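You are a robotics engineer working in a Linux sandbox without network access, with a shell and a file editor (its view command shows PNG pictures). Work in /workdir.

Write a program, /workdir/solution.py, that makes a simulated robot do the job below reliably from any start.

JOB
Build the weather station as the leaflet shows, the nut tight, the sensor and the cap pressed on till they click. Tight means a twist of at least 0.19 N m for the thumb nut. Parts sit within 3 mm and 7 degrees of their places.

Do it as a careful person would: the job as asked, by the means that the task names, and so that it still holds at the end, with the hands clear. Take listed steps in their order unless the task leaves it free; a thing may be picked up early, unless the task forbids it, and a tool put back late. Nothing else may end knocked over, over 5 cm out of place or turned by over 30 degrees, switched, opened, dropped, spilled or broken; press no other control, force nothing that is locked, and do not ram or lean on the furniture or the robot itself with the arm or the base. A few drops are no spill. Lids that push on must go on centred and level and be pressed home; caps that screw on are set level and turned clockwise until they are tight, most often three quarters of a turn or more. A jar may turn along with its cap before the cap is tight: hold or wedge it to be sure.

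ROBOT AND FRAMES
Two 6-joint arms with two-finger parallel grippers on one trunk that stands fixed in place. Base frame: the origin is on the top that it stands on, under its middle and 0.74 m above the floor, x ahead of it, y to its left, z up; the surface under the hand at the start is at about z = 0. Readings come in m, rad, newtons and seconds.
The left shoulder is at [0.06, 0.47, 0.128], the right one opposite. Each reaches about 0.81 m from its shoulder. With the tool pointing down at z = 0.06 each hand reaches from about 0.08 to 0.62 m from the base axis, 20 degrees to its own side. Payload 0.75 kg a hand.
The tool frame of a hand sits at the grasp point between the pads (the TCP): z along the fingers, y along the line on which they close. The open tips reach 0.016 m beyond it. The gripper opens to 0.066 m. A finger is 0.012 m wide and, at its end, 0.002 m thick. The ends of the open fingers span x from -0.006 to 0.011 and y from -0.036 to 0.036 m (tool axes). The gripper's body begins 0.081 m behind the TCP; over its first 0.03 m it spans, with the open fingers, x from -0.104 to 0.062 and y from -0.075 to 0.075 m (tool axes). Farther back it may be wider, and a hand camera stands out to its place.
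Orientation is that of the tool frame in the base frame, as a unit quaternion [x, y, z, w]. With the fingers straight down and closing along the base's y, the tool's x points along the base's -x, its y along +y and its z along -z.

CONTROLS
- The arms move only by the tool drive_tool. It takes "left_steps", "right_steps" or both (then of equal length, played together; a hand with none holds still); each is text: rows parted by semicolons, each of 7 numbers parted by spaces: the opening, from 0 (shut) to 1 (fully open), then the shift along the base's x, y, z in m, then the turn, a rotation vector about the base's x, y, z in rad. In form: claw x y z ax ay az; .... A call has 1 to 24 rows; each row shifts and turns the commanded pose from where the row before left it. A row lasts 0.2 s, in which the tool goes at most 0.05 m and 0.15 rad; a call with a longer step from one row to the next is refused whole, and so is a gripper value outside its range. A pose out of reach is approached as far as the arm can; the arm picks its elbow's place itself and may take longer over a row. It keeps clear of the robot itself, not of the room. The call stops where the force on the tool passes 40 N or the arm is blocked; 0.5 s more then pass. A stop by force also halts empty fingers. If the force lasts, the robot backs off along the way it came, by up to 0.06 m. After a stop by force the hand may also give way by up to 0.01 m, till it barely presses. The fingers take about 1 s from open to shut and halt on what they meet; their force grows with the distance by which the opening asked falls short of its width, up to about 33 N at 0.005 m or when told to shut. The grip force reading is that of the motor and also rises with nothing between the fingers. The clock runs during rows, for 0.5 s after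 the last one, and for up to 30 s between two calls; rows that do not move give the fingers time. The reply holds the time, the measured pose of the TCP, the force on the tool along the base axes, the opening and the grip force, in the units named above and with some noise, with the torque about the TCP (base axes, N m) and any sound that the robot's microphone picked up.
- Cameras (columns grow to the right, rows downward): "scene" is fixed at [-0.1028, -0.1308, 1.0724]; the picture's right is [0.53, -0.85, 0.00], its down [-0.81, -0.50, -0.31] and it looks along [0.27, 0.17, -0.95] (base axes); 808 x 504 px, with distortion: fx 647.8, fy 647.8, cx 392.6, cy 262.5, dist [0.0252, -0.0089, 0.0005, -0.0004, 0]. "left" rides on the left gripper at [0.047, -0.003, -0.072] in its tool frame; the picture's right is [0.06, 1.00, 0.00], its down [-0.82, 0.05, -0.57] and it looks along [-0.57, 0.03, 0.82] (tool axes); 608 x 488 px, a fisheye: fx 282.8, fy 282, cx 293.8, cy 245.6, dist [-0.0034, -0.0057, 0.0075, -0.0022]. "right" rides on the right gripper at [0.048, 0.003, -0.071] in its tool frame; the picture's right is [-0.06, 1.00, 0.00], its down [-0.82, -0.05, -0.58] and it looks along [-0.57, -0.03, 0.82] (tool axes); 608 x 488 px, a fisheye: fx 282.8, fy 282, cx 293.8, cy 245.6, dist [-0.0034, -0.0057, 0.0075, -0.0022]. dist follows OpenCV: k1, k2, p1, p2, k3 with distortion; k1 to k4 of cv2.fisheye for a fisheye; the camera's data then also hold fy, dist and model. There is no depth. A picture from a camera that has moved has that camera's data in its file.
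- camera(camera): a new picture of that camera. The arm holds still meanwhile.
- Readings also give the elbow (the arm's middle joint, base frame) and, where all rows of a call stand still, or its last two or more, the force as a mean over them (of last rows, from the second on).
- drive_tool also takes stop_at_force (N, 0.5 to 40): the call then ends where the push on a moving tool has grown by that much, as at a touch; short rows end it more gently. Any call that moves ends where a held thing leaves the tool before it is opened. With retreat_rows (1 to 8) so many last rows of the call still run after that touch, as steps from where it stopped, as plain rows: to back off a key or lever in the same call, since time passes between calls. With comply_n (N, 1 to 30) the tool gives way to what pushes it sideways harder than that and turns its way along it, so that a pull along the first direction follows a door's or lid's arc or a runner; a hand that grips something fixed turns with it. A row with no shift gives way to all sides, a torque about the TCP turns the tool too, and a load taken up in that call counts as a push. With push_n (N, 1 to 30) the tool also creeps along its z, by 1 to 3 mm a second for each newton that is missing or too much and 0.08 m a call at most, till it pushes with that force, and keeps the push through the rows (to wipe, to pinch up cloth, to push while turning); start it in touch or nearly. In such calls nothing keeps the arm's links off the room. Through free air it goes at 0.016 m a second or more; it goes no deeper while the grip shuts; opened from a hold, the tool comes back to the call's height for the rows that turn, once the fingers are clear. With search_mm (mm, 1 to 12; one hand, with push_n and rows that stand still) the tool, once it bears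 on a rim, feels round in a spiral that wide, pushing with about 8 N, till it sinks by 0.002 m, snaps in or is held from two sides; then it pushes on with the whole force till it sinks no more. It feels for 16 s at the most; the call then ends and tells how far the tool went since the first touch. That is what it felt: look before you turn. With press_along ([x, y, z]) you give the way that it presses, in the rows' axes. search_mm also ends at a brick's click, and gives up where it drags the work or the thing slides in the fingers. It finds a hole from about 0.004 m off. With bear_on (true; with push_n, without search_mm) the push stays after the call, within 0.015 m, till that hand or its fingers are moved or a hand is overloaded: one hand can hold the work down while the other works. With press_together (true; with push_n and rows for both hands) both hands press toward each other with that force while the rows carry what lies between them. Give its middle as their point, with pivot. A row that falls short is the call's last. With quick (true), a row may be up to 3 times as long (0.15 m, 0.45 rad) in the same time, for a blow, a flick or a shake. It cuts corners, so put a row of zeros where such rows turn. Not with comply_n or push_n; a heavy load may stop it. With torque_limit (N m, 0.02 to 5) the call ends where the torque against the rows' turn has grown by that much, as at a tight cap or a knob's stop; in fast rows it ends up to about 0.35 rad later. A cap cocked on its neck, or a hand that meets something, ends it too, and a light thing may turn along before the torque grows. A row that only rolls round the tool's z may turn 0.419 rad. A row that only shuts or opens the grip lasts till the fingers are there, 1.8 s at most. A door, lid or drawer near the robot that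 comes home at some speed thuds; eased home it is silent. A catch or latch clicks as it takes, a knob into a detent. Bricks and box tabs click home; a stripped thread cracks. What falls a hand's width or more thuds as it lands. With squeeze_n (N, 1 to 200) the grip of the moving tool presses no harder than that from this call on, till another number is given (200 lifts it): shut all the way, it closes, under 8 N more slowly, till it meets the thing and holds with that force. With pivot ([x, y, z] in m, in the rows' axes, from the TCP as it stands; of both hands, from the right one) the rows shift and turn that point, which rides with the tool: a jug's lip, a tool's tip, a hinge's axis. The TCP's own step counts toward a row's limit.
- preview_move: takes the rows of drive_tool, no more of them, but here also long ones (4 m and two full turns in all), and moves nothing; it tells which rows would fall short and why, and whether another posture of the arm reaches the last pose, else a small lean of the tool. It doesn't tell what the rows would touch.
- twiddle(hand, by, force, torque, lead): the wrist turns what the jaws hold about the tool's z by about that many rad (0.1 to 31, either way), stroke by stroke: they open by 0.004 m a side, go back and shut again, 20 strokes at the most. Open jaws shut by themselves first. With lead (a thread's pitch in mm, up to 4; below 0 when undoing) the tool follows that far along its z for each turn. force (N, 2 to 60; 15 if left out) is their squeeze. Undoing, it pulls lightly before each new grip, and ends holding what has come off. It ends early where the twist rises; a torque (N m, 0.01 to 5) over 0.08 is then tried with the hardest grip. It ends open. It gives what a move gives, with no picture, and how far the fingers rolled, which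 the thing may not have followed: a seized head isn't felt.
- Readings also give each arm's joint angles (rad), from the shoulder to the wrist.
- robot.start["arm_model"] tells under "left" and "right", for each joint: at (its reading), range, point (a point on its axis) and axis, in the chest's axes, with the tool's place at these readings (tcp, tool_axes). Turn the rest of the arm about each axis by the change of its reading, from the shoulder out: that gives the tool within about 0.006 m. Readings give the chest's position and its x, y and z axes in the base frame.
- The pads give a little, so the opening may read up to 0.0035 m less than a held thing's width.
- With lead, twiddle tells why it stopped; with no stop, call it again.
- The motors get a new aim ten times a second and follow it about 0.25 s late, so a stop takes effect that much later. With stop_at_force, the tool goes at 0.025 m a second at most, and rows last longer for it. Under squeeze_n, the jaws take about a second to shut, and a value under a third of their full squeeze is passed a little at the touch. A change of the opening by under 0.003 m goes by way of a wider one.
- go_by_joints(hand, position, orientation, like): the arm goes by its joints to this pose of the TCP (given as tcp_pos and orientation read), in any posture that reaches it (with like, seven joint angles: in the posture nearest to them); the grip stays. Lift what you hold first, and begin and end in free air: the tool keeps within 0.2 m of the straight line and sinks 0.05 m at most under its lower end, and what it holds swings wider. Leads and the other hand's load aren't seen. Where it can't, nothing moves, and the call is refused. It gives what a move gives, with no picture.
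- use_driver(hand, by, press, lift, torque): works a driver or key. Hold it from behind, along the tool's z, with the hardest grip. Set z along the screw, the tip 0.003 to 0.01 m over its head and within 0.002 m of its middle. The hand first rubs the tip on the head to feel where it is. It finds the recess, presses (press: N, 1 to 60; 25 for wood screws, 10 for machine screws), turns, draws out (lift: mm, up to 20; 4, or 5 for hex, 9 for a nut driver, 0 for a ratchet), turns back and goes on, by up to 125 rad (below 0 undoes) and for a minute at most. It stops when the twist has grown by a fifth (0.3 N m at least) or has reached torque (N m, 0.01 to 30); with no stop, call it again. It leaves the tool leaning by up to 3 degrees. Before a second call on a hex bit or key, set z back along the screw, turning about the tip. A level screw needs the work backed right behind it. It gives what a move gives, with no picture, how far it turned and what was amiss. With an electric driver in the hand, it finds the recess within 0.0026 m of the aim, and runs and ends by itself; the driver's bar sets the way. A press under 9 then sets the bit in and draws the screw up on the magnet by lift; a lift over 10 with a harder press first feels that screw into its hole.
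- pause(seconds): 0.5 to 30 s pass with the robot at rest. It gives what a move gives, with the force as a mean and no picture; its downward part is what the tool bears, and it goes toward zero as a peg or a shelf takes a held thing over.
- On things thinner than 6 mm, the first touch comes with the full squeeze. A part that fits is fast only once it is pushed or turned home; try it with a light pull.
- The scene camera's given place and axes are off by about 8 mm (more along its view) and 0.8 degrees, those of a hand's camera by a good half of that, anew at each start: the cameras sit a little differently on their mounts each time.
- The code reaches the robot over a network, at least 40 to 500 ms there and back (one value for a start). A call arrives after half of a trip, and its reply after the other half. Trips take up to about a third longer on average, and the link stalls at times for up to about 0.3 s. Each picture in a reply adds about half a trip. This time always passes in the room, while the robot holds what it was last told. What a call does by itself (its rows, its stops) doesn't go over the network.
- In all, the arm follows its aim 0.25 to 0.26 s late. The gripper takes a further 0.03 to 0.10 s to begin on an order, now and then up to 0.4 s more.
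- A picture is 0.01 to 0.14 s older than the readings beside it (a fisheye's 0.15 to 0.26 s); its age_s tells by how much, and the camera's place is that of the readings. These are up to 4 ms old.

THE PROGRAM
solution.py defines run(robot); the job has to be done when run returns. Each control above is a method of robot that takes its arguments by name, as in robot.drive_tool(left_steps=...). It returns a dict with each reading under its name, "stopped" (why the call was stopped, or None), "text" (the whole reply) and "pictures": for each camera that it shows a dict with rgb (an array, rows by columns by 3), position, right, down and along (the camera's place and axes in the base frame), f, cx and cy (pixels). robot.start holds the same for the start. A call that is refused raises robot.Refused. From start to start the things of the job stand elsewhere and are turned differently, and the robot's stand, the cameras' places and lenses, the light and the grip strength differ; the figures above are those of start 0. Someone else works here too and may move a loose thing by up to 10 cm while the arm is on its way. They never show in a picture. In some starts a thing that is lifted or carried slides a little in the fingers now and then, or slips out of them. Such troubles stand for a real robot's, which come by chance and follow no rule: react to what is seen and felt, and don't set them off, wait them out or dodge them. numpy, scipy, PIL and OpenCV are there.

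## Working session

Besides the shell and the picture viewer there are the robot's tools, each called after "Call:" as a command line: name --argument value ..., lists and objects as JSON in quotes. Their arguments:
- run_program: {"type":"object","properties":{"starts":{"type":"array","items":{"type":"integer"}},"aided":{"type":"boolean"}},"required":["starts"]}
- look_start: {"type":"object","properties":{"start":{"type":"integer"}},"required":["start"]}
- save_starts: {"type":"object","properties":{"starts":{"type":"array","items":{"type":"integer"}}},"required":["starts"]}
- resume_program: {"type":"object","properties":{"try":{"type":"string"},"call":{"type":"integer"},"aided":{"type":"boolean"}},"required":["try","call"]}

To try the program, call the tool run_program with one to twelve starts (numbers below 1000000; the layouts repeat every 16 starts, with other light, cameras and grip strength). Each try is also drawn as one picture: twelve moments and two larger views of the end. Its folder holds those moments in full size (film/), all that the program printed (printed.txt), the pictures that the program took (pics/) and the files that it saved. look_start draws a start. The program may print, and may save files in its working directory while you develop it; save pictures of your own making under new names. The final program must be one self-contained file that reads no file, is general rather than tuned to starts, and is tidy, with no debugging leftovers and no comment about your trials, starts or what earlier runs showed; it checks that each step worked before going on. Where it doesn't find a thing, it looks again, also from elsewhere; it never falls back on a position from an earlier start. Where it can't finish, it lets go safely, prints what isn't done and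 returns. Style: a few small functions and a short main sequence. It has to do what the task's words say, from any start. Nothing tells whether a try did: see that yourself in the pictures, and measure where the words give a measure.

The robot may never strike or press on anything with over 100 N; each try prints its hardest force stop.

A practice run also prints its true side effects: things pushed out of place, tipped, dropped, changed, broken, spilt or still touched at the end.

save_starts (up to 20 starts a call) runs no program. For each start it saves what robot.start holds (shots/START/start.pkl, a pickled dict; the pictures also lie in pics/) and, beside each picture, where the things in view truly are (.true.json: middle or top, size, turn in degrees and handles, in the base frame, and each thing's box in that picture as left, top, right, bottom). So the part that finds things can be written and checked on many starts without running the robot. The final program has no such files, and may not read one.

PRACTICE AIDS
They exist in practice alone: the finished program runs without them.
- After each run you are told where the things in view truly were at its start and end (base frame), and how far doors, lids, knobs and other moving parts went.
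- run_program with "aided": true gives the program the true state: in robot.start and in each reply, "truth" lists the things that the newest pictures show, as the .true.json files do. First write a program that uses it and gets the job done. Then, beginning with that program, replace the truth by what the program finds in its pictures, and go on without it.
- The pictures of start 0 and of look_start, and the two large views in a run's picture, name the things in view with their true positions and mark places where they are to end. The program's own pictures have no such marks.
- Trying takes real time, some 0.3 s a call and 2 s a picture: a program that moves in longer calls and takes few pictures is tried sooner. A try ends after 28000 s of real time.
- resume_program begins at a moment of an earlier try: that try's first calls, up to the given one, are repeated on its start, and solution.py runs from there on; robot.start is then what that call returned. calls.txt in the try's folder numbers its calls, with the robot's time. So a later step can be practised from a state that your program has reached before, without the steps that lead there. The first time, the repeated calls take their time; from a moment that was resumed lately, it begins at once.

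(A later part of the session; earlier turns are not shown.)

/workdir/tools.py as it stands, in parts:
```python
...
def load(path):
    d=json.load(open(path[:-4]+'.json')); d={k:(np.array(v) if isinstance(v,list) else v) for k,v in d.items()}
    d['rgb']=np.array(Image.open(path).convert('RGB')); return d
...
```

Call:
run_program --starts '[16,17,18,19,20,21,22,23,24,25,26,27]'

```text
start 16: the program crashed; ended at 0 s after 0 calls; force stops 0; side effects: none; picture: runs/006_start16/film.png
truly, at the start (base frame, m): mast foot middle [0.326, -0.005, 0.086], turned -7.0 degrees; louvre dish middle [0.151, 0.053, 0.008], turned -88.0 degrees; louvre dish middle [0.347, 0.098, 0.008], turned -177.0 degrees; louvre dish middle [0.126, 0.343, 0.008], turned 65.0 degrees; louvre dish middle [0.154, 0.197, 0.008], turned -105.0 degrees; roof dish middle [0.386, 0.27, 0.008], turned 175.0 degrees; ball bearing middle [0.257, -0.2, 0.021], turned -90.0 degrees; rotor hub middle [0.351, -0.411, 0.011], turned -23.0 degrees; wind cup middle [0.415, -0.176, 0.008], turned 55.0 degrees; wind cup middle [0.454, -0.296, 0.008], turned -35.0 degrees; wind cup middle [0.213, -0.2, 0.011], turned 141.0 degrees; humidity sensor middle [0.416, -0.385, 0.01], turned -9.0 degrees; thumb nut middle [0.188, -0.107, 0.007], turned -167.0 degrees; mast cap middle [0.37, 0.207, 0.012], turned 0.0 degrees; parts board middle [0.295, -0.245, 0.014], turned -90.0 degrees; leaflet middle [0.567, -0.024, 0.133], turned -92.0 degrees
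truly, at the end (base frame, m): mast foot middle [0.326, -0.005, 0.086], turned -7.0 degrees; louvre dish middle [0.151, 0.053, 0.008], turned -88.0 degrees; louvre dish middle [0.347, 0.098, 0.008], turned -177.0 degrees; louvre dish middle [0.126, 0.343, 0.008], turned 65.0 degrees; louvre dish middle [0.154, 0.197, 0.008], turned -105.0 degrees; roof dish middle [0.386, 0.27, 0.008], turned 175.0 degrees; ball bearing middle [0.257, -0.2, 0.021], turned -90.0 degrees; rotor hub middle [0.351, -0.411, 0.011], turned -23.0 degrees; wind cup middle [0.415, -0.176, 0.008], turned 55.0 degrees; wind cup middle [0.454, -0.296, 0.008], turned -35.0 degrees; wind cup middle [0.213, -0.2, 0.011], turned 141.0 degrees; humidity sensor middle [0.416, -0.385, 0.01], turned -9.0 degrees; thumb nut middle [0.188, -0.107, 0.007], turned -167.0 degrees; mast cap middle [0.37, 0.207, 0.012], turned 0.0 degrees; parts board middle [0.295, -0.245, 0.014], turned -90.0 degrees; leaflet middle [0.567, -0.024, 0.133], turned -92.0 degrees
Traceback (most recent call last):
  File "solution.py", line 641, in run
    for arm in sorted(arms,key=lambda a:-abs(a.tool[1,3])): arm.travel(joints_for(arm.hand,spose(arm.hand,*SURVEY[0])))
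                                                            ~~~~~~~~~~^^^^^^^^^^^^^^^^^^^^^^^^^^^^^^^^^^^^^^^^^^^^^^^^^
  File "solution.py", line 610, in travel
    if self.follow(way)["stopped"]:
       ~~~~~~~~~~~^^^^^
  File "solution.py", line 589, in follow
    return self.drive(steps + [np.zeros(6), np.zeros(6), ease], **options)
           ~~~~~~~~~~^^^^^^^^^^^^^^^^^^^^^^^^^^^^^^^^^^^^^^^^^^^^^^^^^^^^^
  File "solution.py", line 571, in drive
    reply = self.call("drive_tool", **{f"{self.hand}_steps": ";".join(rows[first:first + 24])}, **options)
  File "solution.py", line 563, in call
    reply = getattr(self.robot, control)(**arguments)
TypeError: 'NoneType' object is not callable

start 17: the program crashed; ended at 0 s after 0 calls; force stops 0; side effects: none; picture: runs/006_start17/film.png
truly, at the start (base frame, m): mast foot middle [0.308, 0.021, 0.086], turned -87.0 degrees; louvre dish middle [0.07, 0.132, 0.008], turned -28.0 degrees; louvre dish middle [0.329, 0.132, 0.008], turned 164.0 degrees; louvre dish middle [0.364, 0.256, 0.008], turned -5.0 degrees; louvre dish middle [0.183, 0.271, 0.008], turned 106.0 degrees; roof dish middle [0.338, 0.394, 0.008], turned 155.0 degrees; ball bearing middle [0.264, -0.151, 0.021], turned -90.0 degrees; rotor hub middle [0.207, -0.259, 0.017], turned -142.0 degrees; wind cup middle [0.481, -0.195, 0.008], turned 58.0 degrees; wind cup middle [0.192, 0.035, 0.008], turned 29.0 degrees; wind cup middle [0.12, -0.097, 0.008], turned 102.0 degrees; humidity sensor middle [0.395, -0.05, 0.01], turned 14.0 degrees; thumb nut middle [0.173, -0.085, 0.007], turned 1.0 degrees; mast cap middle [0.226, 0.169, 0.012], turned -102.0 degrees; parts board middle [0.302, -0.196, 0.014], turned -90.0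 degrees; leaflet middle [0.546, 0.119, 0.133], turned -85.0 degrees
truly, at the end (base frame, m): mast foot middle [0.308, 0.021, 0.086], turned -87.0 degrees; louvre dish middle [0.07, 0.132, 0.008], turned -28.0 degrees; louvre dish middle [0.329, 0.132, 0.008], turned 164.0 degrees; louvre dish middle [0.364, 0.256, 0.008], turned -5.0 degrees; louvre dish middle [0.183, 0.271, 0.008], turned 106.0 degrees; roof dish middle [0.338, 0.394, 0.008], turned 155.0 degrees; ball bearing middle [0.264, -0.151, 0.021], turned -90.0 degrees; rotor hub middle [0.207, -0.259, 0.017], turned -142.0 degrees; wind cup middle [0.481, -0.195, 0.008], turned 58.0 degrees; wind cup middle [0.192, 0.035, 0.008], turned 29.0 degrees; wind cup middle [0.12, -0.097, 0.008], turned 102.0 degrees; humidity sensor middle [0.395, -0.05, 0.01], turned 14.0 degrees; thumb nut middle [0.173, -0.085, 0.007], turned 1.0 degrees; mast cap middle [0.226, 0.169, 0.012], turned -102.0 degrees; parts board middle [0.302, -0.196, 0.014], turned -90.0 degrees; leaflet middle [0.546, 0.119, 0.133], turned -85.0 degrees
Traceback (most recent call last):
  File "solution.py", line 641, in run
    for arm in sorted(arms,key=lambda a:-abs(a.tool[1,3])): arm.travel(joints_for(arm.hand,spose(arm.hand,*SURVEY[0])))
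                                                            ~~~~~~~~~~^^^^^^^^^^^^^^^^^^^^^^^^^^^^^^^^^^^^^^^^^^^^^^^^^
  File "solution.py", line 610, in travel
    if self.follow(way)["stopped"]:
       ~~~~~~~~~~~^^^^^
  File "solution.py", line 589, in follow
    return self.drive(steps + [np.zeros(6), np.zeros(6), ease], **options)
           ~~~~~~~~~~^^^^^^^^^^^^^^^^^^^^^^^^^^^^^^^^^^^^^^^^^^^^^^^^^^^^^
  File "solution.py", line 571, in drive
    reply = self.call("drive_tool", **{f"{self.hand}_steps": ";".join(rows[first:first + 24])}, **options)
  File "solution.py", line 563, in call
    reply = getattr(self.robot, control)(**arguments)
TypeError: 'NoneType' object is not callable

start 18: the program crashed; ended at 0 s after 0 calls; force stops 0; side effects: none; picture: runs/006_start18/film.png
truly, at the start (base frame, m): mast foot middle [0.25, 0.007, 0.086], turned -8.0 degrees; louvre dish middle [0.145, 0.216, 0.008], turned 19.0 degrees; louvre dish middle [0.377, -0.019, 0.008], turned 172.0 degrees; louvre dish middle [0.184, 0.345, 0.008], turned -68.0 degrees; louvre dish middle [0.33, 0.187, 0.008], turned -26.0 degrees; roof dish middle [0.135, -0.01, 0.008], turned 39.0 degrees; ball bearing middle [0.257, -0.2, 0.021], turned -90.0 degrees; rotor hub middle [0.428, -0.337, 0.011], turned -165.0 degrees; wind cup middle [0.115, -0.109, 0.008], turned 118.0 degrees; wind cup middle [0.342, -0.187, 0.018], turned 169.0 degrees; wind cup middle [0.383, -0.132, 0.008], turned -48.0 degrees; humidity sensor middle [0.39, -0.266, 0.01], turned 5.0 degrees; thumb nut middle [0.178, -0.249, 0.007], turned -165.0 degrees; mast cap middle [0.367, -0.076, 0.012], turned 71.0 degrees; parts board middle [0.295, -0.245, 0.014], turned -90.0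 degrees; leaflet middle [0.574, -0.056, 0.133], turned -91.0 degrees
truly, at the end (base frame, m): mast foot middle [0.25, 0.007, 0.086], turned -8.0 degrees; louvre dish middle [0.145, 0.216, 0.008], turned 19.0 degrees; louvre dish middle [0.377, -0.019, 0.008], turned 172.0 degrees; louvre dish middle [0.184, 0.345, 0.008], turned -68.0 degrees; louvre dish middle [0.33, 0.187, 0.008], turned -26.0 degrees; roof dish middle [0.135, -0.01, 0.008], turned 39.0 degrees; ball bearing middle [0.257, -0.2, 0.021], turned -90.0 degrees; rotor hub middle [0.428, -0.337, 0.011], turned -165.0 degrees; wind cup middle [0.115, -0.109, 0.008], turned 118.0 degrees; wind cup middle [0.342, -0.187, 0.018], turned 169.0 degrees; wind cup middle [0.383, -0.132, 0.008], turned -48.0 degrees; humidity sensor middle [0.39, -0.266, 0.01], turned 5.0 degrees; thumb nut middle [0.178, -0.249, 0.007], turned -165.0 degrees; mast cap middle [0.367, -0.076, 0.012], turned 71.0 degrees; parts board middle [0.295, -0.245, 0.014], turned -90.0 degrees; leaflet middle [0.574, -0.056, 0.133], turned -91.0 degrees
Traceback (most recent call last):
  File "solution.py", line 641, in run
    for arm in sorted(arms,key=lambda a:-abs(a.tool[1,3])): arm.travel(joints_for(arm.hand,spose(arm.hand,*SURVEY[0])))
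                                                            ~~~~~~~~~~^^^^^^^^^^^^^^^^^^^^^^^^^^^^^^^^^^^^^^^^^^^^^^^^^
  File "solution.py", line 610, in travel
    if self.follow(way)["stopped"]:
       ~~~~~~~~~~~^^^^^
  File "solution.py", line 589, in follow
    return self.drive(steps + [np.zeros(6), np.zeros(6), ease], **options)
           ~~~~~~~~~~^^^^^^^^^^^^^^^^^^^^^^^^^^^^^^^^^^^^^^^^^^^^^^^^^^^^^
  File "solution.py", line 571, in drive
    reply = self.call("drive_tool", **{f"{self.hand}_steps": ";".join(rows[first:first + 24])}, **options)
  File "solution.py", line 563, in call
    reply = getattr(self.robot, control)(**arguments)
TypeError: 'NoneType' object is not callable

start 19: the program crashed; ended at 0 s after 0 calls; force stops 0; side effects: none; picture: runs/006_start19/film.png
truly, at the start (base frame, m): mast foot middle [0.127, -0.011, 0.086], turned 92.0 degrees; louvre dish middle [0.263, 0.012, 0.008], turned -95.0 degrees; louvre dish middle [-0.003, 0.167, 0.008], turned -122.0 degrees; louvre dish middle [0.069, 0.285, 0.008], turned 107.0 degrees; louvre dish middle [0.171, 0.247, 0.008], turned 75.0 degrees; roof dish middle [0.278, 0.332, 0.008], turned -17.0 degrees; ball bearing middle [0.107, -0.2, 0.021], turned -90.0 degrees; rotor hub middle [0.151, -0.27, 0.022], turned -169.0 degrees; wind cup middle [-0.084, -0.245, 0.008], turned -152.0 degrees; wind cup middle [0.309, -0.292, 0.008], turned -83.0 degrees; wind cup middle [0.275, -0.212, 0.008], turned 17.0 degrees; humidity sensor middle [0.232, 0.065, 0.01], turned -35.0 degrees; thumb nut middle [0.238, -0.104, 0.007], turned 120.0 degrees; mast cap middle [0.301, -0.408, 0.012], turned 121.0 degrees; leaflet middle [0.432, 0.043, 0.133], turned -96.0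 degrees; parts board middle [0.145, -0.245, 0.014], turned -90.0 degrees
truly, at the end (base frame, m): mast foot middle [0.127, -0.011, 0.086], turned 92.0 degrees; louvre dish middle [0.263, 0.012, 0.008], turned -95.0 degrees; louvre dish middle [-0.003, 0.167, 0.008], turned -122.0 degrees; louvre dish middle [0.069, 0.285, 0.008], turned 107.0 degrees; louvre dish middle [0.171, 0.247, 0.008], turned 75.0 degrees; roof dish middle [0.278, 0.332, 0.008], turned -17.0 degrees; ball bearing middle [0.107, -0.2, 0.021], turned -90.0 degrees; rotor hub middle [0.151, -0.27, 0.022], turned -169.0 degrees; wind cup middle [-0.084, -0.245, 0.008], turned -152.0 degrees; wind cup middle [0.309, -0.292, 0.008], turned -83.0 degrees; wind cup middle [0.275, -0.212, 0.008], turned 17.0 degrees; humidity sensor middle [0.232, 0.065, 0.01], turned -35.0 degrees; thumb nut middle [0.238, -0.104, 0.007], turned 120.0 degrees; mast cap middle [0.301, -0.408, 0.012], turned 121.0 degrees; leaflet middle [0.432, 0.043, 0.133], turned -96.0 degrees; parts board middle [0.145, -0.245, 0.014], turned -90.0 degrees
Traceback (most recent call last):
  File "solution.py", line 641, in run
    for arm in sorted(arms,key=lambda a:-abs(a.tool[1,3])): arm.travel(joints_for(arm.hand,spose(arm.hand,*SURVEY[0])))
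                                                            ~~~~~~~~~~^^^^^^^^^^^^^^^^^^^^^^^^^^^^^^^^^^^^^^^^^^^^^^^^^
  File "solution.py", line 610, in travel
    if self.follow(way)["stopped"]:
       ~~~~~~~~~~~^^^^^
  File "solution.py", line 589, in follow
    return self.drive(steps + [np.zeros(6), np.zeros(6), ease], **options)
           ~~~~~~~~~~^^^^^^^^^^^^^^^^^^^^^^^^^^^^^^^^^^^^^^^^^^^^^^^^^^^^^
  File "solution.py", line 571, in drive
    reply = self.call("drive_tool", **{f"{self.hand}_steps": ";".join(rows[first:first + 24])}, **options)
  File "solution.py", line 563, in call
    reply = getattr(self.robot, control)(**arguments)
TypeError: 'NoneType' object is not callable

start 20: the program crashed; ended at 0 s after 0 calls; force stops 0; side effects: none; picture: runs/006_start20/film.png
truly, at the start (base frame, m): mast foot middle [0.245, 0.019, 0.086], turned -118.0 degrees; louvre dish middle [0.374, 0.327, 0.008], turned 106.0 degrees; louvre dish middle [0.278, 0.279, 0.008], turned 22.0 degrees; louvre dish middle [0.077, 0.135, 0.008], turned 167.0 degrees; louvre dish middle [0.159, 0.225, 0.008], turned 159.0 degrees; roof dish middle [0.323, 0.451, 0.008], turned -153.0 degrees; ball bearing middle [0.207, -0.15, 0.021], turned -90.0 degrees; rotor hub middle [0.155, -0.272, 0.017], turned 112.0 degrees; wind cup middle [0.375, -0.134, 0.008], turned -103.0 degrees; wind cup middle [0.384, 0.075, 0.008], turned -158.0 degrees; wind cup middle [0.068, -0.031, 0.008], turned -142.0 degrees; humidity sensor middle [0.235, -0.215, 0.021], turned -53.0 degrees; thumb nut middle [0.371, -0.281, 0.007], turned -21.0 degrees; mast cap middle [0.217, 0.16, 0.012], turned 118.0 degrees; leaflet middle [0.544, 0.029, 0.133], turned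 -87.0 degrees; parts board middle [0.245, -0.195, 0.014], turned -90.0 degrees
truly, at the end (base frame, m): mast foot middle [0.245, 0.019, 0.086], turned -118.0 degrees; louvre dish middle [0.374, 0.327, 0.008], turned 106.0 degrees; louvre dish middle [0.278, 0.279, 0.008], turned 22.0 degrees; louvre dish middle [0.077, 0.135, 0.008], turned 167.0 degrees; louvre dish middle [0.159, 0.225, 0.008], turned 159.0 degrees; roof dish middle [0.323, 0.451, 0.008], turned -153.0 degrees; ball bearing middle [0.207, -0.15, 0.021], turned -90.0 degrees; rotor hub middle [0.155, -0.272, 0.017], turned 112.0 degrees; wind cup middle [0.375, -0.134, 0.008], turned -103.0 degrees; wind cup middle [0.384, 0.075, 0.008], turned -158.0 degrees; wind cup middle [0.068, -0.031, 0.008], turned -142.0 degrees; humidity sensor middle [0.235, -0.215, 0.021], turned -53.0 degrees; thumb nut middle [0.371, -0.281, 0.007], turned -21.0 degrees; mast cap middle [0.217, 0.16, 0.012], turned 118.0 degrees; leaflet middle [0.544, 0.029, 0.133], turned -87.0 degrees; parts board middle [0.245, -0.195, 0.014], turned -90.0 degrees
Traceback (most recent call last):
  File "solution.py", line 641, in run
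    for arm in sorted(arms,key=lambda a:-abs(a.tool[1,3])): arm.travel(joints_for(arm.hand,spose(arm.hand,*SURVEY[0])))
                                                            ~~~~~~~~~~^^^^^^^^^^^^^^^^^^^^^^^^^^^^^^^^^^^^^^^^^^^^^^^^^
  File "solution.py", line 610, in travel
    if self.follow(way)["stopped"]:
       ~~~~~~~~~~~^^^^^
  File "solution.py", line 589, in follow
    return self.drive(steps + [np.zeros(6), np.zeros(6), ease], **options)
           ~~~~~~~~~~^^^^^^^^^^^^^^^^^^^^^^^^^^^^^^^^^^^^^^^^^^^^^^^^^^^^^
  File "solution.py", line 571, in drive
    reply = self.call("drive_tool", **{f"{self.hand}_steps": ";".join(rows[first:first + 24])}, **options)
  File "solution.py", line 563, in call
    reply = getattr(self.robot, control)(**arguments)
TypeError: 'NoneType' object is not callable

start 21: the program crashed; ended at 0 s after 0 calls; force stops 0; side effects: none; picture: runs/006_start21/film.png
truly, at the start (base frame, m): mast foot middle [0.256, 0.125, 0.086], turned -85.0 degrees; louvre dish middle [0.27, 0.306, 0.008], turned 115.0 degrees; louvre dish middle [0.406, 0.034, 0.008], turned 94.0 degrees; louvre dish middle [0.35, 0.465, 0.008], turned 24.0 degrees; louvre dish middle [0.393, 0.269, 0.008], turned -9.0 degrees; roof dish middle [0.233, 0.441, 0.008], turned -125.0 degrees; ball bearing middle [0.257, -0.1, 0.021], turned -90.0 degrees; rotor hub middle [0.397, -0.246, 0.011], turned -68.0 degrees; wind cup middle [0.408, -0.078, 0.008], turned -144.0 degrees; wind cup middle [0.088, 0.099, 0.008], turned 107.0 degrees; wind cup middle [0.414, -0.373, 0.008], turned 4.0 degrees; humidity sensor middle [0.35, 0.017, 0.01], turned 79.0 degrees; thumb nut middle [0.343, 0.089, 0.007], turned 119.0 degrees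; mast cap middle [0.075, -0.151, 0.012], turned -20.0 degrees; leaflet middle [0.572, 0.13, 0.133], turned -85.0 degrees; parts board middle [0.295, -0.145, 0.014], turned -90.0 degrees
truly, at the end (base frame, m): mast foot middle [0.256, 0.125, 0.086], turned -85.0 degrees; louvre dish middle [0.27, 0.306, 0.008], turned 115.0 degrees; louvre dish middle [0.406, 0.034, 0.008], turned 94.0 degrees; louvre dish middle [0.35, 0.465, 0.008], turned 24.0 degrees; louvre dish middle [0.393, 0.269, 0.008], turned -9.0 degrees; roof dish middle [0.233, 0.441, 0.008], turned -125.0 degrees; ball bearing middle [0.257, -0.1, 0.021], turned -90.0 degrees; rotor hub middle [0.397, -0.246, 0.011], turned -68.0 degrees; wind cup middle [0.408, -0.078, 0.008], turned -144.0 degrees; wind cup middle [0.088, 0.099, 0.008], turned 107.0 degrees; wind cup middle [0.414, -0.373, 0.008], turned 4.0 degrees; humidity sensor middle [0.35, 0.017, 0.01], turned 79.0 degrees; thumb nut middle [0.343, 0.089, 0.007], turned 119.0 degrees; mast cap middle [0.075, -0.151, 0.012], turned -20.0 degrees; leaflet middle [0.572, 0.13, 0.133], turned -85.0 degrees; parts board middle [0.295, -0.145, 0.014], turned -90.0 degrees
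Traceback (most recent call last):
  File "solution.py", line 641, in run
    for arm in sorted(arms,key=lambda a:-abs(a.tool[1,3])): arm.travel(joints_for(arm.hand,spose(arm.hand,*SURVEY[0])))
                                                            ~~~~~~~~~~^^^^^^^^^^^^^^^^^^^^^^^^^^^^^^^^^^^^^^^^^^^^^^^^^
  File "solution.py", line 610, in travel
    if self.follow(way)["stopped"]:
       ~~~~~~~~~~~^^^^^
  File "solution.py", line 589, in follow
    return self.drive(steps + [np.zeros(6), np.zeros(6), ease], **options)
           ~~~~~~~~~~^^^^^^^^^^^^^^^^^^^^^^^^^^^^^^^^^^^^^^^^^^^^^^^^^^^^^
  File "solution.py", line 571, in drive
    reply = self.call("drive_tool", **{f"{self.hand}_steps": ";".join(rows[first:first + 24])}, **options)
  File "solution.py", line 563, in call
    reply = getattr(self.robot, control)(**arguments)
TypeError: 'NoneType' object is not callable

start 22: the program crashed; ended at 0 s after 0 calls; force stops 0; side effects: none; picture: runs/006_start22/film.png
truly, at the start (base frame, m): mast foot middle [0.24, 0.069, 0.086], turned -102.0 degrees; louvre dish middle [0.228, 0.299, 0.008], turned 156.0 degrees; louvre dish middle [0.281, 0.195, 0.008], turned 110.0 degrees; louvre dish middle [0.268, 0.418, 0.008], turned -119.0 degrees; louvre dish middle [0.427, 0.29, 0.008], turned 87.0 degrees; roof dish middle [0.125, 0.288, 0.008], turned -151.0 degrees; ball bearing middle [0.266, -0.085, 0.021], turned -87.0 degrees; rotor hub middle [0.224, -0.153, 0.019], turned 179.0 degrees; wind cup middle [0.416, -0.059, 0.008], turned 118.0 degrees; wind cup middle [0.236, -0.355, 0.008], turned 65.0 degrees; wind cup middle [0.374, -0.372, 0.008], turned -35.0 degrees; humidity sensor middle [0.296, -0.227, 0.021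], turned -63.0 degrees; thumb nut middle [0.166, -0.103, 0.007], turned 49.0 degrees; mast cap middle [0.364, 0.044, 0.012], turned 17.0 degrees; parts board middle [0.307, -0.128, 0.014], turned -87.0 degrees; leaflet middle [0.574, 0.0, 0.133], turned -91.0 degrees
truly, at the end (base frame, m): mast foot middle [0.24, 0.069, 0.086], turned -102.0 degrees; louvre dish middle [0.228, 0.299, 0.008], turned 156.0 degrees; louvre dish middle [0.281, 0.195, 0.008], turned 110.0 degrees; louvre dish middle [0.268, 0.418, 0.008], turned -119.0 degrees; louvre dish middle [0.427, 0.29, 0.008], turned 87.0 degrees; roof dish middle [0.125, 0.288, 0.008], turned -151.0 degrees; ball bearing middle [0.266, -0.085, 0.021], turned -87.0 degrees; rotor hub middle [0.224, -0.153, 0.019], turned 179.0 degrees; wind cup middle [0.416, -0.059, 0.008], turned 118.0 degrees; wind cup middle [0.236, -0.355, 0.008], turned 65.0 degrees; wind cup middle [0.374, -0.372, 0.008], turned -35.0 degrees; humidity sensor middle [0.296, -0.227, 0.021], turned -63.0 degrees; thumb nut middle [0.166, -0.103, 0.007], turned 49.0 degrees; mast cap middle [0.364, 0.044, 0.012], turned 17.0 degrees; parts board middle [0.307, -0.128, 0.014], turned -87.0 degrees; leaflet middle [0.574, 0.0, 0.133], turned -91.0 degrees
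Traceback (most recent call last):
  File "solution.py", line 641, in run
    for arm in sorted(arms,key=lambda a:-abs(a.tool[1,3])): arm.travel(joints_for(arm.hand,spose(arm.hand,*SURVEY[0])))
                                                            ~~~~~~~~~~^^^^^^^^^^^^^^^^^^^^^^^^^^^^^^^^^^^^^^^^^^^^^^^^^
  File "solution.py", line 610, in travel
    if self.follow(way)["stopped"]:
       ~~~~~~~~~~~^^^^^
  File "solution.py", line 589, in follow
    return self.drive(steps + [np.zeros(6), np.zeros(6), ease], **options)
           ~~~~~~~~~~^^^^^^^^^^^^^^^^^^^^^^^^^^^^^^^^^^^^^^^^^^^^^^^^^^^^^
  File "solution.py", line 571, in drive
    reply = self.call("drive_tool", **{f"{self.hand}_steps": ";".join(rows[first:first + 24])}, **options)
  File "solution.py", line 563, in call
    reply = getattr(self.robot, control)(**arguments)
TypeError: 'NoneType' object is not callable

start 23: the program crashed; ended at 0 s after 0 calls; force stops 0; side effects: none; picture: runs/006_start23/film.png
truly, at the start (base frame, m): mast foot middle [0.157, 0.052, 0.086], turned 113.0 degrees; louvre dish middle [-0.013, 0.105, 0.008], turned -114.0 degrees; louvre dish middle [0.196, 0.173, 0.008], turned 21.0 degrees; louvre dish middle [0.009, 0.274, 0.008], turned 121.0 degrees; louvre dish middle [0.165, 0.281, 0.008], turned 87.0 degrees; roof dish middle [0.265, 0.364, 0.008], turned 161.0 degrees; ball bearing middle [0.137, -0.208, 0.021], turned -91.0 degrees; rotor hub middle [0.078, -0.318, 0.017], turned 81.0 degrees; wind cup middle [0.206, -0.064, 0.008], turned -146.0 degrees; wind cup middle [0.372, -0.28, 0.008], turned -43.0 degrees; wind cup middle [0.328, -0.382, 0.008], turned -14.0 degrees; humidity sensor middle [0.073, -0.14, 0.01],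 turned 48.0 degrees; thumb nut middle [0.317, -0.094, 0.007], turned 129.0 degrees; mast cap middle [0.361, -0.186, 0.012], turned 34.0 degrees; leaflet middle [0.497, 0.026, 0.133], turned -88.0 degrees; parts board middle [0.174, -0.253, 0.014], turned -91.0 degrees
truly, at the end (base frame, m): mast foot middle [0.157, 0.052, 0.086], turned 113.0 degrees; louvre dish middle [-0.013, 0.105, 0.008], turned -114.0 degrees; louvre dish middle [0.196, 0.173, 0.008], turned 21.0 degrees; louvre dish middle [0.009, 0.274, 0.008], turned 121.0 degrees; louvre dish middle [0.165, 0.281, 0.008], turned 87.0 degrees; roof dish middle [0.265, 0.364, 0.008], turned 161.0 degrees; ball bearing middle [0.137, -0.208, 0.021], turned -91.0 degrees; rotor hub middle [0.078, -0.318, 0.017], turned 81.0 degrees; wind cup middle [0.206, -0.064, 0.008], turned -146.0 degrees; wind cup middle [0.372, -0.28, 0.008], turned -43.0 degrees; wind cup middle [0.328, -0.382, 0.008], turned -14.0 degrees; humidity sensor middle [0.073, -0.14, 0.01], turned 48.0 degrees; thumb nut middle [0.317, -0.094, 0.007], turned 129.0 degrees; mast cap middle [0.361, -0.186, 0.012], turned 34.0 degrees; leaflet middle [0.497, 0.026, 0.133], turned -88.0 degrees; parts board middle [0.174, -0.253, 0.014], turned -91.0 degrees
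Traceback (most recent call last):
  File "solution.py", line 641, in run
    for arm in sorted(arms,key=lambda a:-abs(a.tool[1,3])): arm.travel(joints_for(arm.hand,spose(arm.hand,*SURVEY[0])))
                                                            ~~~~~~~~~~^^^^^^^^^^^^^^^^^^^^^^^^^^^^^^^^^^^^^^^^^^^^^^^^^
  File "solution.py", line 610, in travel
    if self.follow(way)["stopped"]:
       ~~~~~~~~~~~^^^^^
  File "solution.py", line 589, in follow
    return self.drive(steps + [np.zeros(6), np.zeros(6), ease], **options)
           ~~~~~~~~~~^^^^^^^^^^^^^^^^^^^^^^^^^^^^^^^^^^^^^^^^^^^^^^^^^^^^^
  File "solution.py", line 571, in drive
    reply = self.call("drive_tool", **{f"{self.hand}_steps": ";".join(rows[first:first + 24])}, **options)
  File "solution.py", line 563, in call
    reply = getattr(self.robot, control)(**arguments)
TypeError: 'NoneType' object is not callable

start 24: the program crashed; ended at 0 s after 0 calls; force stops 0; side effects: none; picture: runs/006_start24/film.png
truly, at the start (base frame, m): mast foot middle [0.291, -0.004, 0.086], turned 103.0 degrees; louvre dish middle [0.228, 0.343, 0.008], turned 38.0 degrees; louvre dish middle [0.316, 0.346, 0.008], turned 0.0 degrees; louvre dish middle [0.367, 0.187, 0.008], turned -149.0 degrees; louvre dish middle [0.092, 0.194, 0.008], turned 77.0 degrees; roof dish middle [0.273, 0.113, 0.008], turned 67.0 degrees; ball bearing middle [0.257, -0.2, 0.021], turned -90.0 degrees; rotor hub middle [0.173, -0.153, 0.011], turned 163.0 degrees; wind cup middle [0.09, 0.096, 0.008], turned 122.0 degrees; wind cup middle [0.246, -0.306, 0.018], turned -7.0 degrees; wind cup middle [0.413, -0.219, 0.008], turned 43.0 degrees; humidity sensor middle [0.371, -0.396, 0.01], turned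 -71.0 degrees; thumb nut middle [0.285, -0.334, 0.018], turned -169.0 degrees; mast cap middle [0.175, -0.422, 0.012], turned -156.0 degrees; leaflet middle [0.547, -0.102, 0.133], turned -87.0 degrees; parts board middle [0.295, -0.245, 0.014], turned -90.0 degrees
truly, at the end (base frame, m): mast foot middle [0.291, -0.004, 0.086], turned 103.0 degrees; louvre dish middle [0.228, 0.343, 0.008], turned 38.0 degrees; louvre dish middle [0.316, 0.346, 0.008], turned 0.0 degrees; louvre dish middle [0.367, 0.187, 0.008], turned -149.0 degrees; louvre dish middle [0.092, 0.194, 0.008], turned 77.0 degrees; roof dish middle [0.273, 0.113, 0.008], turned 67.0 degrees; ball bearing middle [0.257, -0.2, 0.021], turned -90.0 degrees; rotor hub middle [0.173, -0.153, 0.011], turned 163.0 degrees; wind cup middle [0.09, 0.096, 0.008], turned 122.0 degrees; wind cup middle [0.246, -0.306, 0.018], turned -7.0 degrees; wind cup middle [0.413, -0.219, 0.008], turned 43.0 degrees; humidity sensor middle [0.371, -0.396, 0.01], turned -71.0 degrees; thumb nut middle [0.285, -0.334, 0.018], turned -169.0 degrees; mast cap middle [0.175, -0.422, 0.012], turned -156.0 degrees; leaflet middle [0.547, -0.102, 0.133], turned -87.0 degrees; parts board middle [0.295, -0.245, 0.014], turned -90.0 degrees
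Traceback (most recent call last):
  File "solution.py", line 641, in run
    for arm in sorted(arms,key=lambda a:-abs(a.tool[1,3])): arm.travel(joints_for(arm.hand,spose(arm.hand,*SURVEY[0])))
                                                            ~~~~~~~~~~^^^^^^^^^^^^^^^^^^^^^^^^^^^^^^^^^^^^^^^^^^^^^^^^^
  File "solution.py", line 610, in travel
    if self.follow(way)["stopped"]:
       ~~~~~~~~~~~^^^^^
  File "solution.py", line 589, in follow
    return self.drive(steps + [np.zeros(6), np.zeros(6), ease], **options)
           ~~~~~~~~~~^^^^^^^^^^^^^^^^^^^^^^^^^^^^^^^^^^^^^^^^^^^^^^^^^^^^^
  File "solution.py", line 571, in drive
    reply = self.call("drive_tool", **{f"{self.hand}_steps": ";".join(rows[first:first + 24])}, **options)
  File "solution.py", line 563, in call
    reply = getattr(self.robot, control)(**arguments)
TypeError: 'NoneType' object is not callable

start 25: the program crashed; ended at 0 s after 0 calls; force stops 0; side effects: none; picture: runs/006_start25/film.png
truly, at the start (base frame, m): mast foot middle [0.135, 0.003, 0.086], turned 72.0 degrees; louvre dish middle [0.104, 0.16, 0.008], turned 21.0 degrees; louvre dish middle [0.103, 0.352, 0.008], turned -97.0 degrees; louvre dish middle [0.26, 0.094, 0.008], turned 172.0 degrees; louvre dish middle [0.311, 0.301, 0.008], turned -128.0 degrees; roof dish middle [0.212, 0.198, 0.008], turned -36.0 degrees; ball bearing middle [0.207, -0.2, 0.021], turned -90.0 degrees; rotor hub middle [0.194, -0.279, 0.022], turned -136.0 degrees; wind cup middle [0.031, -0.216, 0.008], turned -131.0 degrees; wind cup middle [0.333, -0.166, 0.011], turned 1.0 degrees; wind cup middle [0.322, -0.041, 0.008], turned 53.0 degrees; humidity sensor middle [0.182, -0.395, 0.005], turned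 154.0 degrees; thumb nut middle [0.162, -0.101, 0.007], turned -104.0 degrees; mast cap middle [0.444, -0.336, 0.012], turned -39.0 degrees; leaflet middle [0.519, 0.066, 0.133], turned -94.0 degrees; parts board middle [0.245, -0.245, 0.014], turned -90.0 degrees
truly, at the end (base frame, m): mast foot middle [0.135, 0.003, 0.086], turned 72.0 degrees; louvre dish middle [0.104, 0.16, 0.008], turned 21.0 degrees; louvre dish middle [0.103, 0.352, 0.008], turned -97.0 degrees; louvre dish middle [0.26, 0.094, 0.008], turned 172.0 degrees; louvre dish middle [0.311, 0.301, 0.008], turned -128.0 degrees; roof dish middle [0.212, 0.198, 0.008], turned -36.0 degrees; ball bearing middle [0.207, -0.2, 0.021], turned -90.0 degrees; rotor hub middle [0.194, -0.279, 0.022], turned -136.0 degrees; wind cup middle [0.031, -0.216, 0.008], turned -131.0 degrees; wind cup middle [0.333, -0.166, 0.011], turned 1.0 degrees; wind cup middle [0.322, -0.041, 0.008], turned 53.0 degrees; humidity sensor middle [0.182, -0.395, 0.005], turned 154.0 degrees; thumb nut middle [0.162, -0.101, 0.007], turned -104.0 degrees; mast cap middle [0.444, -0.336, 0.012], turned -39.0 degrees; leaflet middle [0.519, 0.066, 0.133], turned -94.0 degrees; parts board middle [0.245, -0.245, 0.014], turned -90.0 degrees
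Traceback (most recent call last):
  File "solution.py", line 641, in run
    for arm in sorted(arms,key=lambda a:-abs(a.tool[1,3])): arm.travel(joints_for(arm.hand,spose(arm.hand,*SURVEY[0])))
                                                            ~~~~~~~~~~^^^^^^^^^^^^^^^^^^^^^^^^^^^^^^^^^^^^^^^^^^^^^^^^^
  File "solution.py", line 610, in travel
    if self.follow(way)["stopped"]:
       ~~~~~~~~~~~^^^^^
  File "solution.py", line 589, in follow
    return self.drive(steps + [np.zeros(6), np.zeros(6), ease], **options)
           ~~~~~~~~~~^^^^^^^^^^^^^^^^^^^^^^^^^^^^^^^^^^^^^^^^^^^^^^^^^^^^^
  File "solution.py", line 571, in drive
    reply = self.call("drive_tool", **{f"{self.hand}_steps": ";".join(rows[first:first + 24])}, **options)
  File "solution.py", line 563, in call
    reply = getattr(self.robot, control)(**arguments)
TypeError: 'NoneType' object is not callable

start 26: the program crashed; ended at 0 s after 0 calls; force stops 0; side effects: none; picture: runs/006_start26/film.png
truly, at the start (base frame, m): mast foot middle [0.223, 0.023, 0.086], turned 63.0 degrees; louvre dish middle [0.231, 0.142, 0.008], turned -4.0 degrees; louvre dish middle [0.34, 0.161, 0.008], turned -133.0 degrees; louvre dish middle [0.204, 0.33, 0.008], turned -90.0 degrees; louvre dish middle [0.366, 0.365, 0.008], turned 9.0 degrees; roof dish middle [0.279, 0.341, 0.008], turned 80.0 degrees; ball bearing middle [0.257, -0.15, 0.021], turned -90.0 degrees; rotor hub middle [0.411, -0.213, 0.011], turned -150.0 degrees; wind cup middle [0.336, -0.385, 0.008], turned -166.0 degrees; wind cup middle [0.442, -0.029, 0.008], turned 100.0 degrees; wind cup middle [0.226, -0.326, 0.009], turned -50.0 degrees; humidity sensor middle [0.369, -0.004, 0.01], turned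 -72.0 degrees; thumb nut middle [0.174, -0.192, 0.007], turned 126.0 degrees; mast cap middle [0.107, -0.145, 0.012], turned 180.0 degrees; parts board middle [0.295, -0.195, 0.014], turned -90.0 degrees; leaflet middle [0.588, -0.081, 0.133], turned -89.0 degrees
truly, at the end (base frame, m): mast foot middle [0.223, 0.023, 0.086], turned 63.0 degrees; louvre dish middle [0.231, 0.142, 0.008], turned -4.0 degrees; louvre dish middle [0.34, 0.161, 0.008], turned -133.0 degrees; louvre dish middle [0.204, 0.33, 0.008], turned -90.0 degrees; louvre dish middle [0.366, 0.365, 0.008], turned 9.0 degrees; roof dish middle [0.279, 0.341, 0.008], turned 80.0 degrees; ball bearing middle [0.257, -0.15, 0.021], turned -90.0 degrees; rotor hub middle [0.411, -0.213, 0.011], turned -150.0 degrees; wind cup middle [0.336, -0.385, 0.008], turned -166.0 degrees; wind cup middle [0.442, -0.029, 0.008], turned 100.0 degrees; wind cup middle [0.226, -0.326, 0.009], turned -50.0 degrees; humidity sensor middle [0.369, -0.004, 0.01], turned -72.0 degrees; thumb nut middle [0.174, -0.192, 0.007], turned 126.0 degrees; mast cap middle [0.107, -0.145, 0.012], turned 180.0 degrees; parts board middle [0.295, -0.195, 0.014], turned -90.0 degrees; leaflet middle [0.588, -0.081, 0.133], turned -89.0 degrees
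Traceback (most recent call last):
  File "solution.py", line 641, in run
    for arm in sorted(arms,key=lambda a:-abs(a.tool[1,3])): arm.travel(joints_for(arm.hand,spose(arm.hand,*SURVEY[0])))
                                                            ~~~~~~~~~~^^^^^^^^^^^^^^^^^^^^^^^^^^^^^^^^^^^^^^^^^^^^^^^^^
  File "solution.py", line 610, in travel
    if self.follow(way)["stopped"]:
       ~~~~~~~~~~~^^^^^
  File "solution.py", line 589, in follow
    return self.drive(steps + [np.zeros(6), np.zeros(6), ease], **options)
           ~~~~~~~~~~^^^^^^^^^^^^^^^^^^^^^^^^^^^^^^^^^^^^^^^^^^^^^^^^^^^^^
  File "solution.py", line 571, in drive
    reply = self.call("drive_tool", **{f"{self.hand}_steps": ";".join(rows[first:first + 24])}, **options)
  File "solution.py", line 563, in call
    reply = getattr(self.robot, control)(**arguments)
TypeError: 'NoneType' object is not callable

start 27: the program crashed; ended at 0 s after 0 calls; force stops 0; side effects: none; picture: runs/006_start27/film.png
truly, at the start (base frame, m): mast foot middle [0.211, 0.034, 0.086], turned -96.0 degrees; louvre dish middle [0.146, 0.138, 0.008], turned -77.0 degrees; louvre dish middle [0.027, 0.325, 0.008], turned 33.0 degrees; louvre dish middle [0.024, 0.109, 0.008], turned -80.0 degrees; louvre dish middle [0.288, 0.271, 0.008], turned -144.0 degrees; roof dish middle [0.231, 0.436, 0.008], turned -159.0 degrees; ball bearing middle [0.207, -0.15, 0.021], turned -90.0 degrees; rotor hub middle [0.317, -0.009, 0.011], turned 49.0 degrees; wind cup middle [0.243, 0.156, 0.008], turned -151.0 degrees; wind cup middle [0.275, -0.221, 0.019], turned 11.0 degrees; wind cup middle [0.02, -0.216, 0.008], turned -10.0 degrees; humidity sensor middle [0.135, 0.064, 0.01], turned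 -130.0 degrees; thumb nut middle [0.15, -0.113, 0.007], turned -172.0 degrees; mast cap middle [0.385, -0.34, 0.012], turned -93.0 degrees; leaflet middle [0.506, -0.013, 0.133], turned -79.0 degrees; parts board middle [0.245, -0.195, 0.014], turned -90.0 degrees
truly, at the end (base frame, m): mast foot middle [0.211, 0.034, 0.086], turned -96.0 degrees; louvre dish middle [0.146, 0.138, 0.008], turned -77.0 degrees; louvre dish middle [0.027, 0.325, 0.008], turned 33.0 degrees; louvre dish middle [0.024, 0.109, 0.008], turned -80.0 degrees; louvre dish middle [0.288, 0.271, 0.008], turned -144.0 degrees; roof dish middle [0.231, 0.436, 0.008], turned -159.0 degrees; ball bearing middle [0.207, -0.15, 0.021], turned -90.0 degrees; rotor hub middle [0.317, -0.009, 0.011], turned 49.0 degrees; wind cup middle [0.243, 0.156, 0.008], turned -151.0 degrees; wind cup middle [0.275, -0.221, 0.019], turned 11.0 degrees; wind cup middle [0.02, -0.216, 0.008], turned -10.0 degrees; humidity sensor middle [0.135, 0.064, 0.01], turned -130.0 degrees; thumb nut middle [0.15, -0.113, 0.007], turned -172.0 degrees; mast cap middle [0.385, -0.34, 0.012], turned -93.0 degrees; leaflet middle [0.506, -0.013, 0.133], turned -79.0 degrees; parts board middle [0.245, -0.195, 0.014], turned -90.0 degrees
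Traceback (most recent call last):
  File "solution.py", line 641, in run
    for arm in sorted(arms,key=lambda a:-abs(a.tool[1,3])): arm.travel(joints_for(arm.hand,spose(arm.hand,*SURVEY[0])))
                                                            ~~~~~~~~~~^^^^^^^^^^^^^^^^^^^^^^^^^^^^^^^^^^^^^^^^^^^^^^^^^
  File "solution.py", line 610, in travel
    if self.follow(way)["stopped"]:
       ~~~~~~~~~~~^^^^^
  File "solution.py", line 589, in follow
    return self.drive(steps + [np.zeros(6), np.zeros(6), ease], **options)
           ~~~~~~~~~~^^^^^^^^^^^^^^^^^^^^^^^^^^^^^^^^^^^^^^^^^^^^^^^^^^^^^
  File "solution.py", line 571, in drive
    reply = self.call("drive_tool", **{f"{self.hand}_steps": ";".join(rows[first:first + 24])}, **options)
  File "solution.py", line 563, in call
    reply = getattr(self.robot, control)(**arguments)
TypeError: 'NoneType' object is not callable
```

```bash
cd /workdir; rm -rf runs/006_*; cat > src/dev.py <<'E'


import pickle, time, os, sys, traceback
np.set_printoptions(precision=4,suppress=True,linewidth=200)
class Log:
    def __init__(s,robot):
        s._r=robot; s.start=robot.start; s.Refused=robot.Refused; s.n=0; s.f=open('log.pkl','wb'); s._put('start',{},robot.start)
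    def _put(s,name,kw,r):
        d={k:v for k,v in r.items() if k!='pictures'}; d['pics']=list(r['pictures'])
        pickle.dump((s.n,name,kw,d),s.f); s.f.flush()
    def __getattr__(s,name):
        def call(**kw):
            r=getattr(s._r,name)(**kw); s.n+=1; s._put(name,kw,r); return r
        return call
E
cat > smoke.py <<'E'
import runpy,pickle,os,numpy as np,sys
from scipy.spatial.transform import Rotation as Rot
class Fake:
    class Refused(Exception): pass
    def __init__(s): s.start=pickle.load(open('/workdir/shots/0/start.pkl','rb')); s.r=dict(s.start,stopped=None,text='')
    def drive_tool(s,**kw):
        for h in ('left','right'):
            rows=kw[h+'_steps'].split(';') if h+'_steps' in kw else []; assert len(rows)<=24
            for row in rows:
                v=np.array(row.split(),float); assert 0<=v[0]<=1 and np.linalg.norm(v[1:4])<=.05 and np.linalg.norm(v[4:])<=.419
                s.r[h+'_tcp_pos']=s.r[h+'_tcp_pos']+v[1:4]; s.r[h+'_orientation']=(Rot.from_rotvec(v[4:])*Rot.from_quat(s.r[h+'_orientation'])).as_quat(); s.r[h+'_finger_gap']=v[0]*.066
        return dict(s.r)
    def camera(s,camera): return {'pictures':s.start['pictures']}
    def __getattr__(s,n): return lambda **kw: dict(s.r)
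os.makedirs('/tmp/sm',exist_ok=True); os.chdir('/tmp/sm'); runpy.run_path('/workdir/solution.py')['run'](Fake()); print('smoke ok')
E
cat src/[0-8][0-9]_*.py src/dev.py src/e4.py > solution.py; export OMP_NUM_THREADS=1; python smoke.py; tail -3 /tmp/sm/dev.txt
```

```text
smoke ok
settle 2 [ 0.  -0.3  0.3  0.1  0.8 -0.8] [-0.5 -1.1  0.   0.5  0.2  0. ]
settle 3 [ 0.1  0.   0.3  1.2 -0.4 -0.2] [-0.5 -1.1  0.   0.5  0.2  0. ]
rest   9 [ 0.1  0.   0.3  1.2 -0.4 -0.2] [-0.5 -1.1  0.   0.5  0.2  0. ]
```

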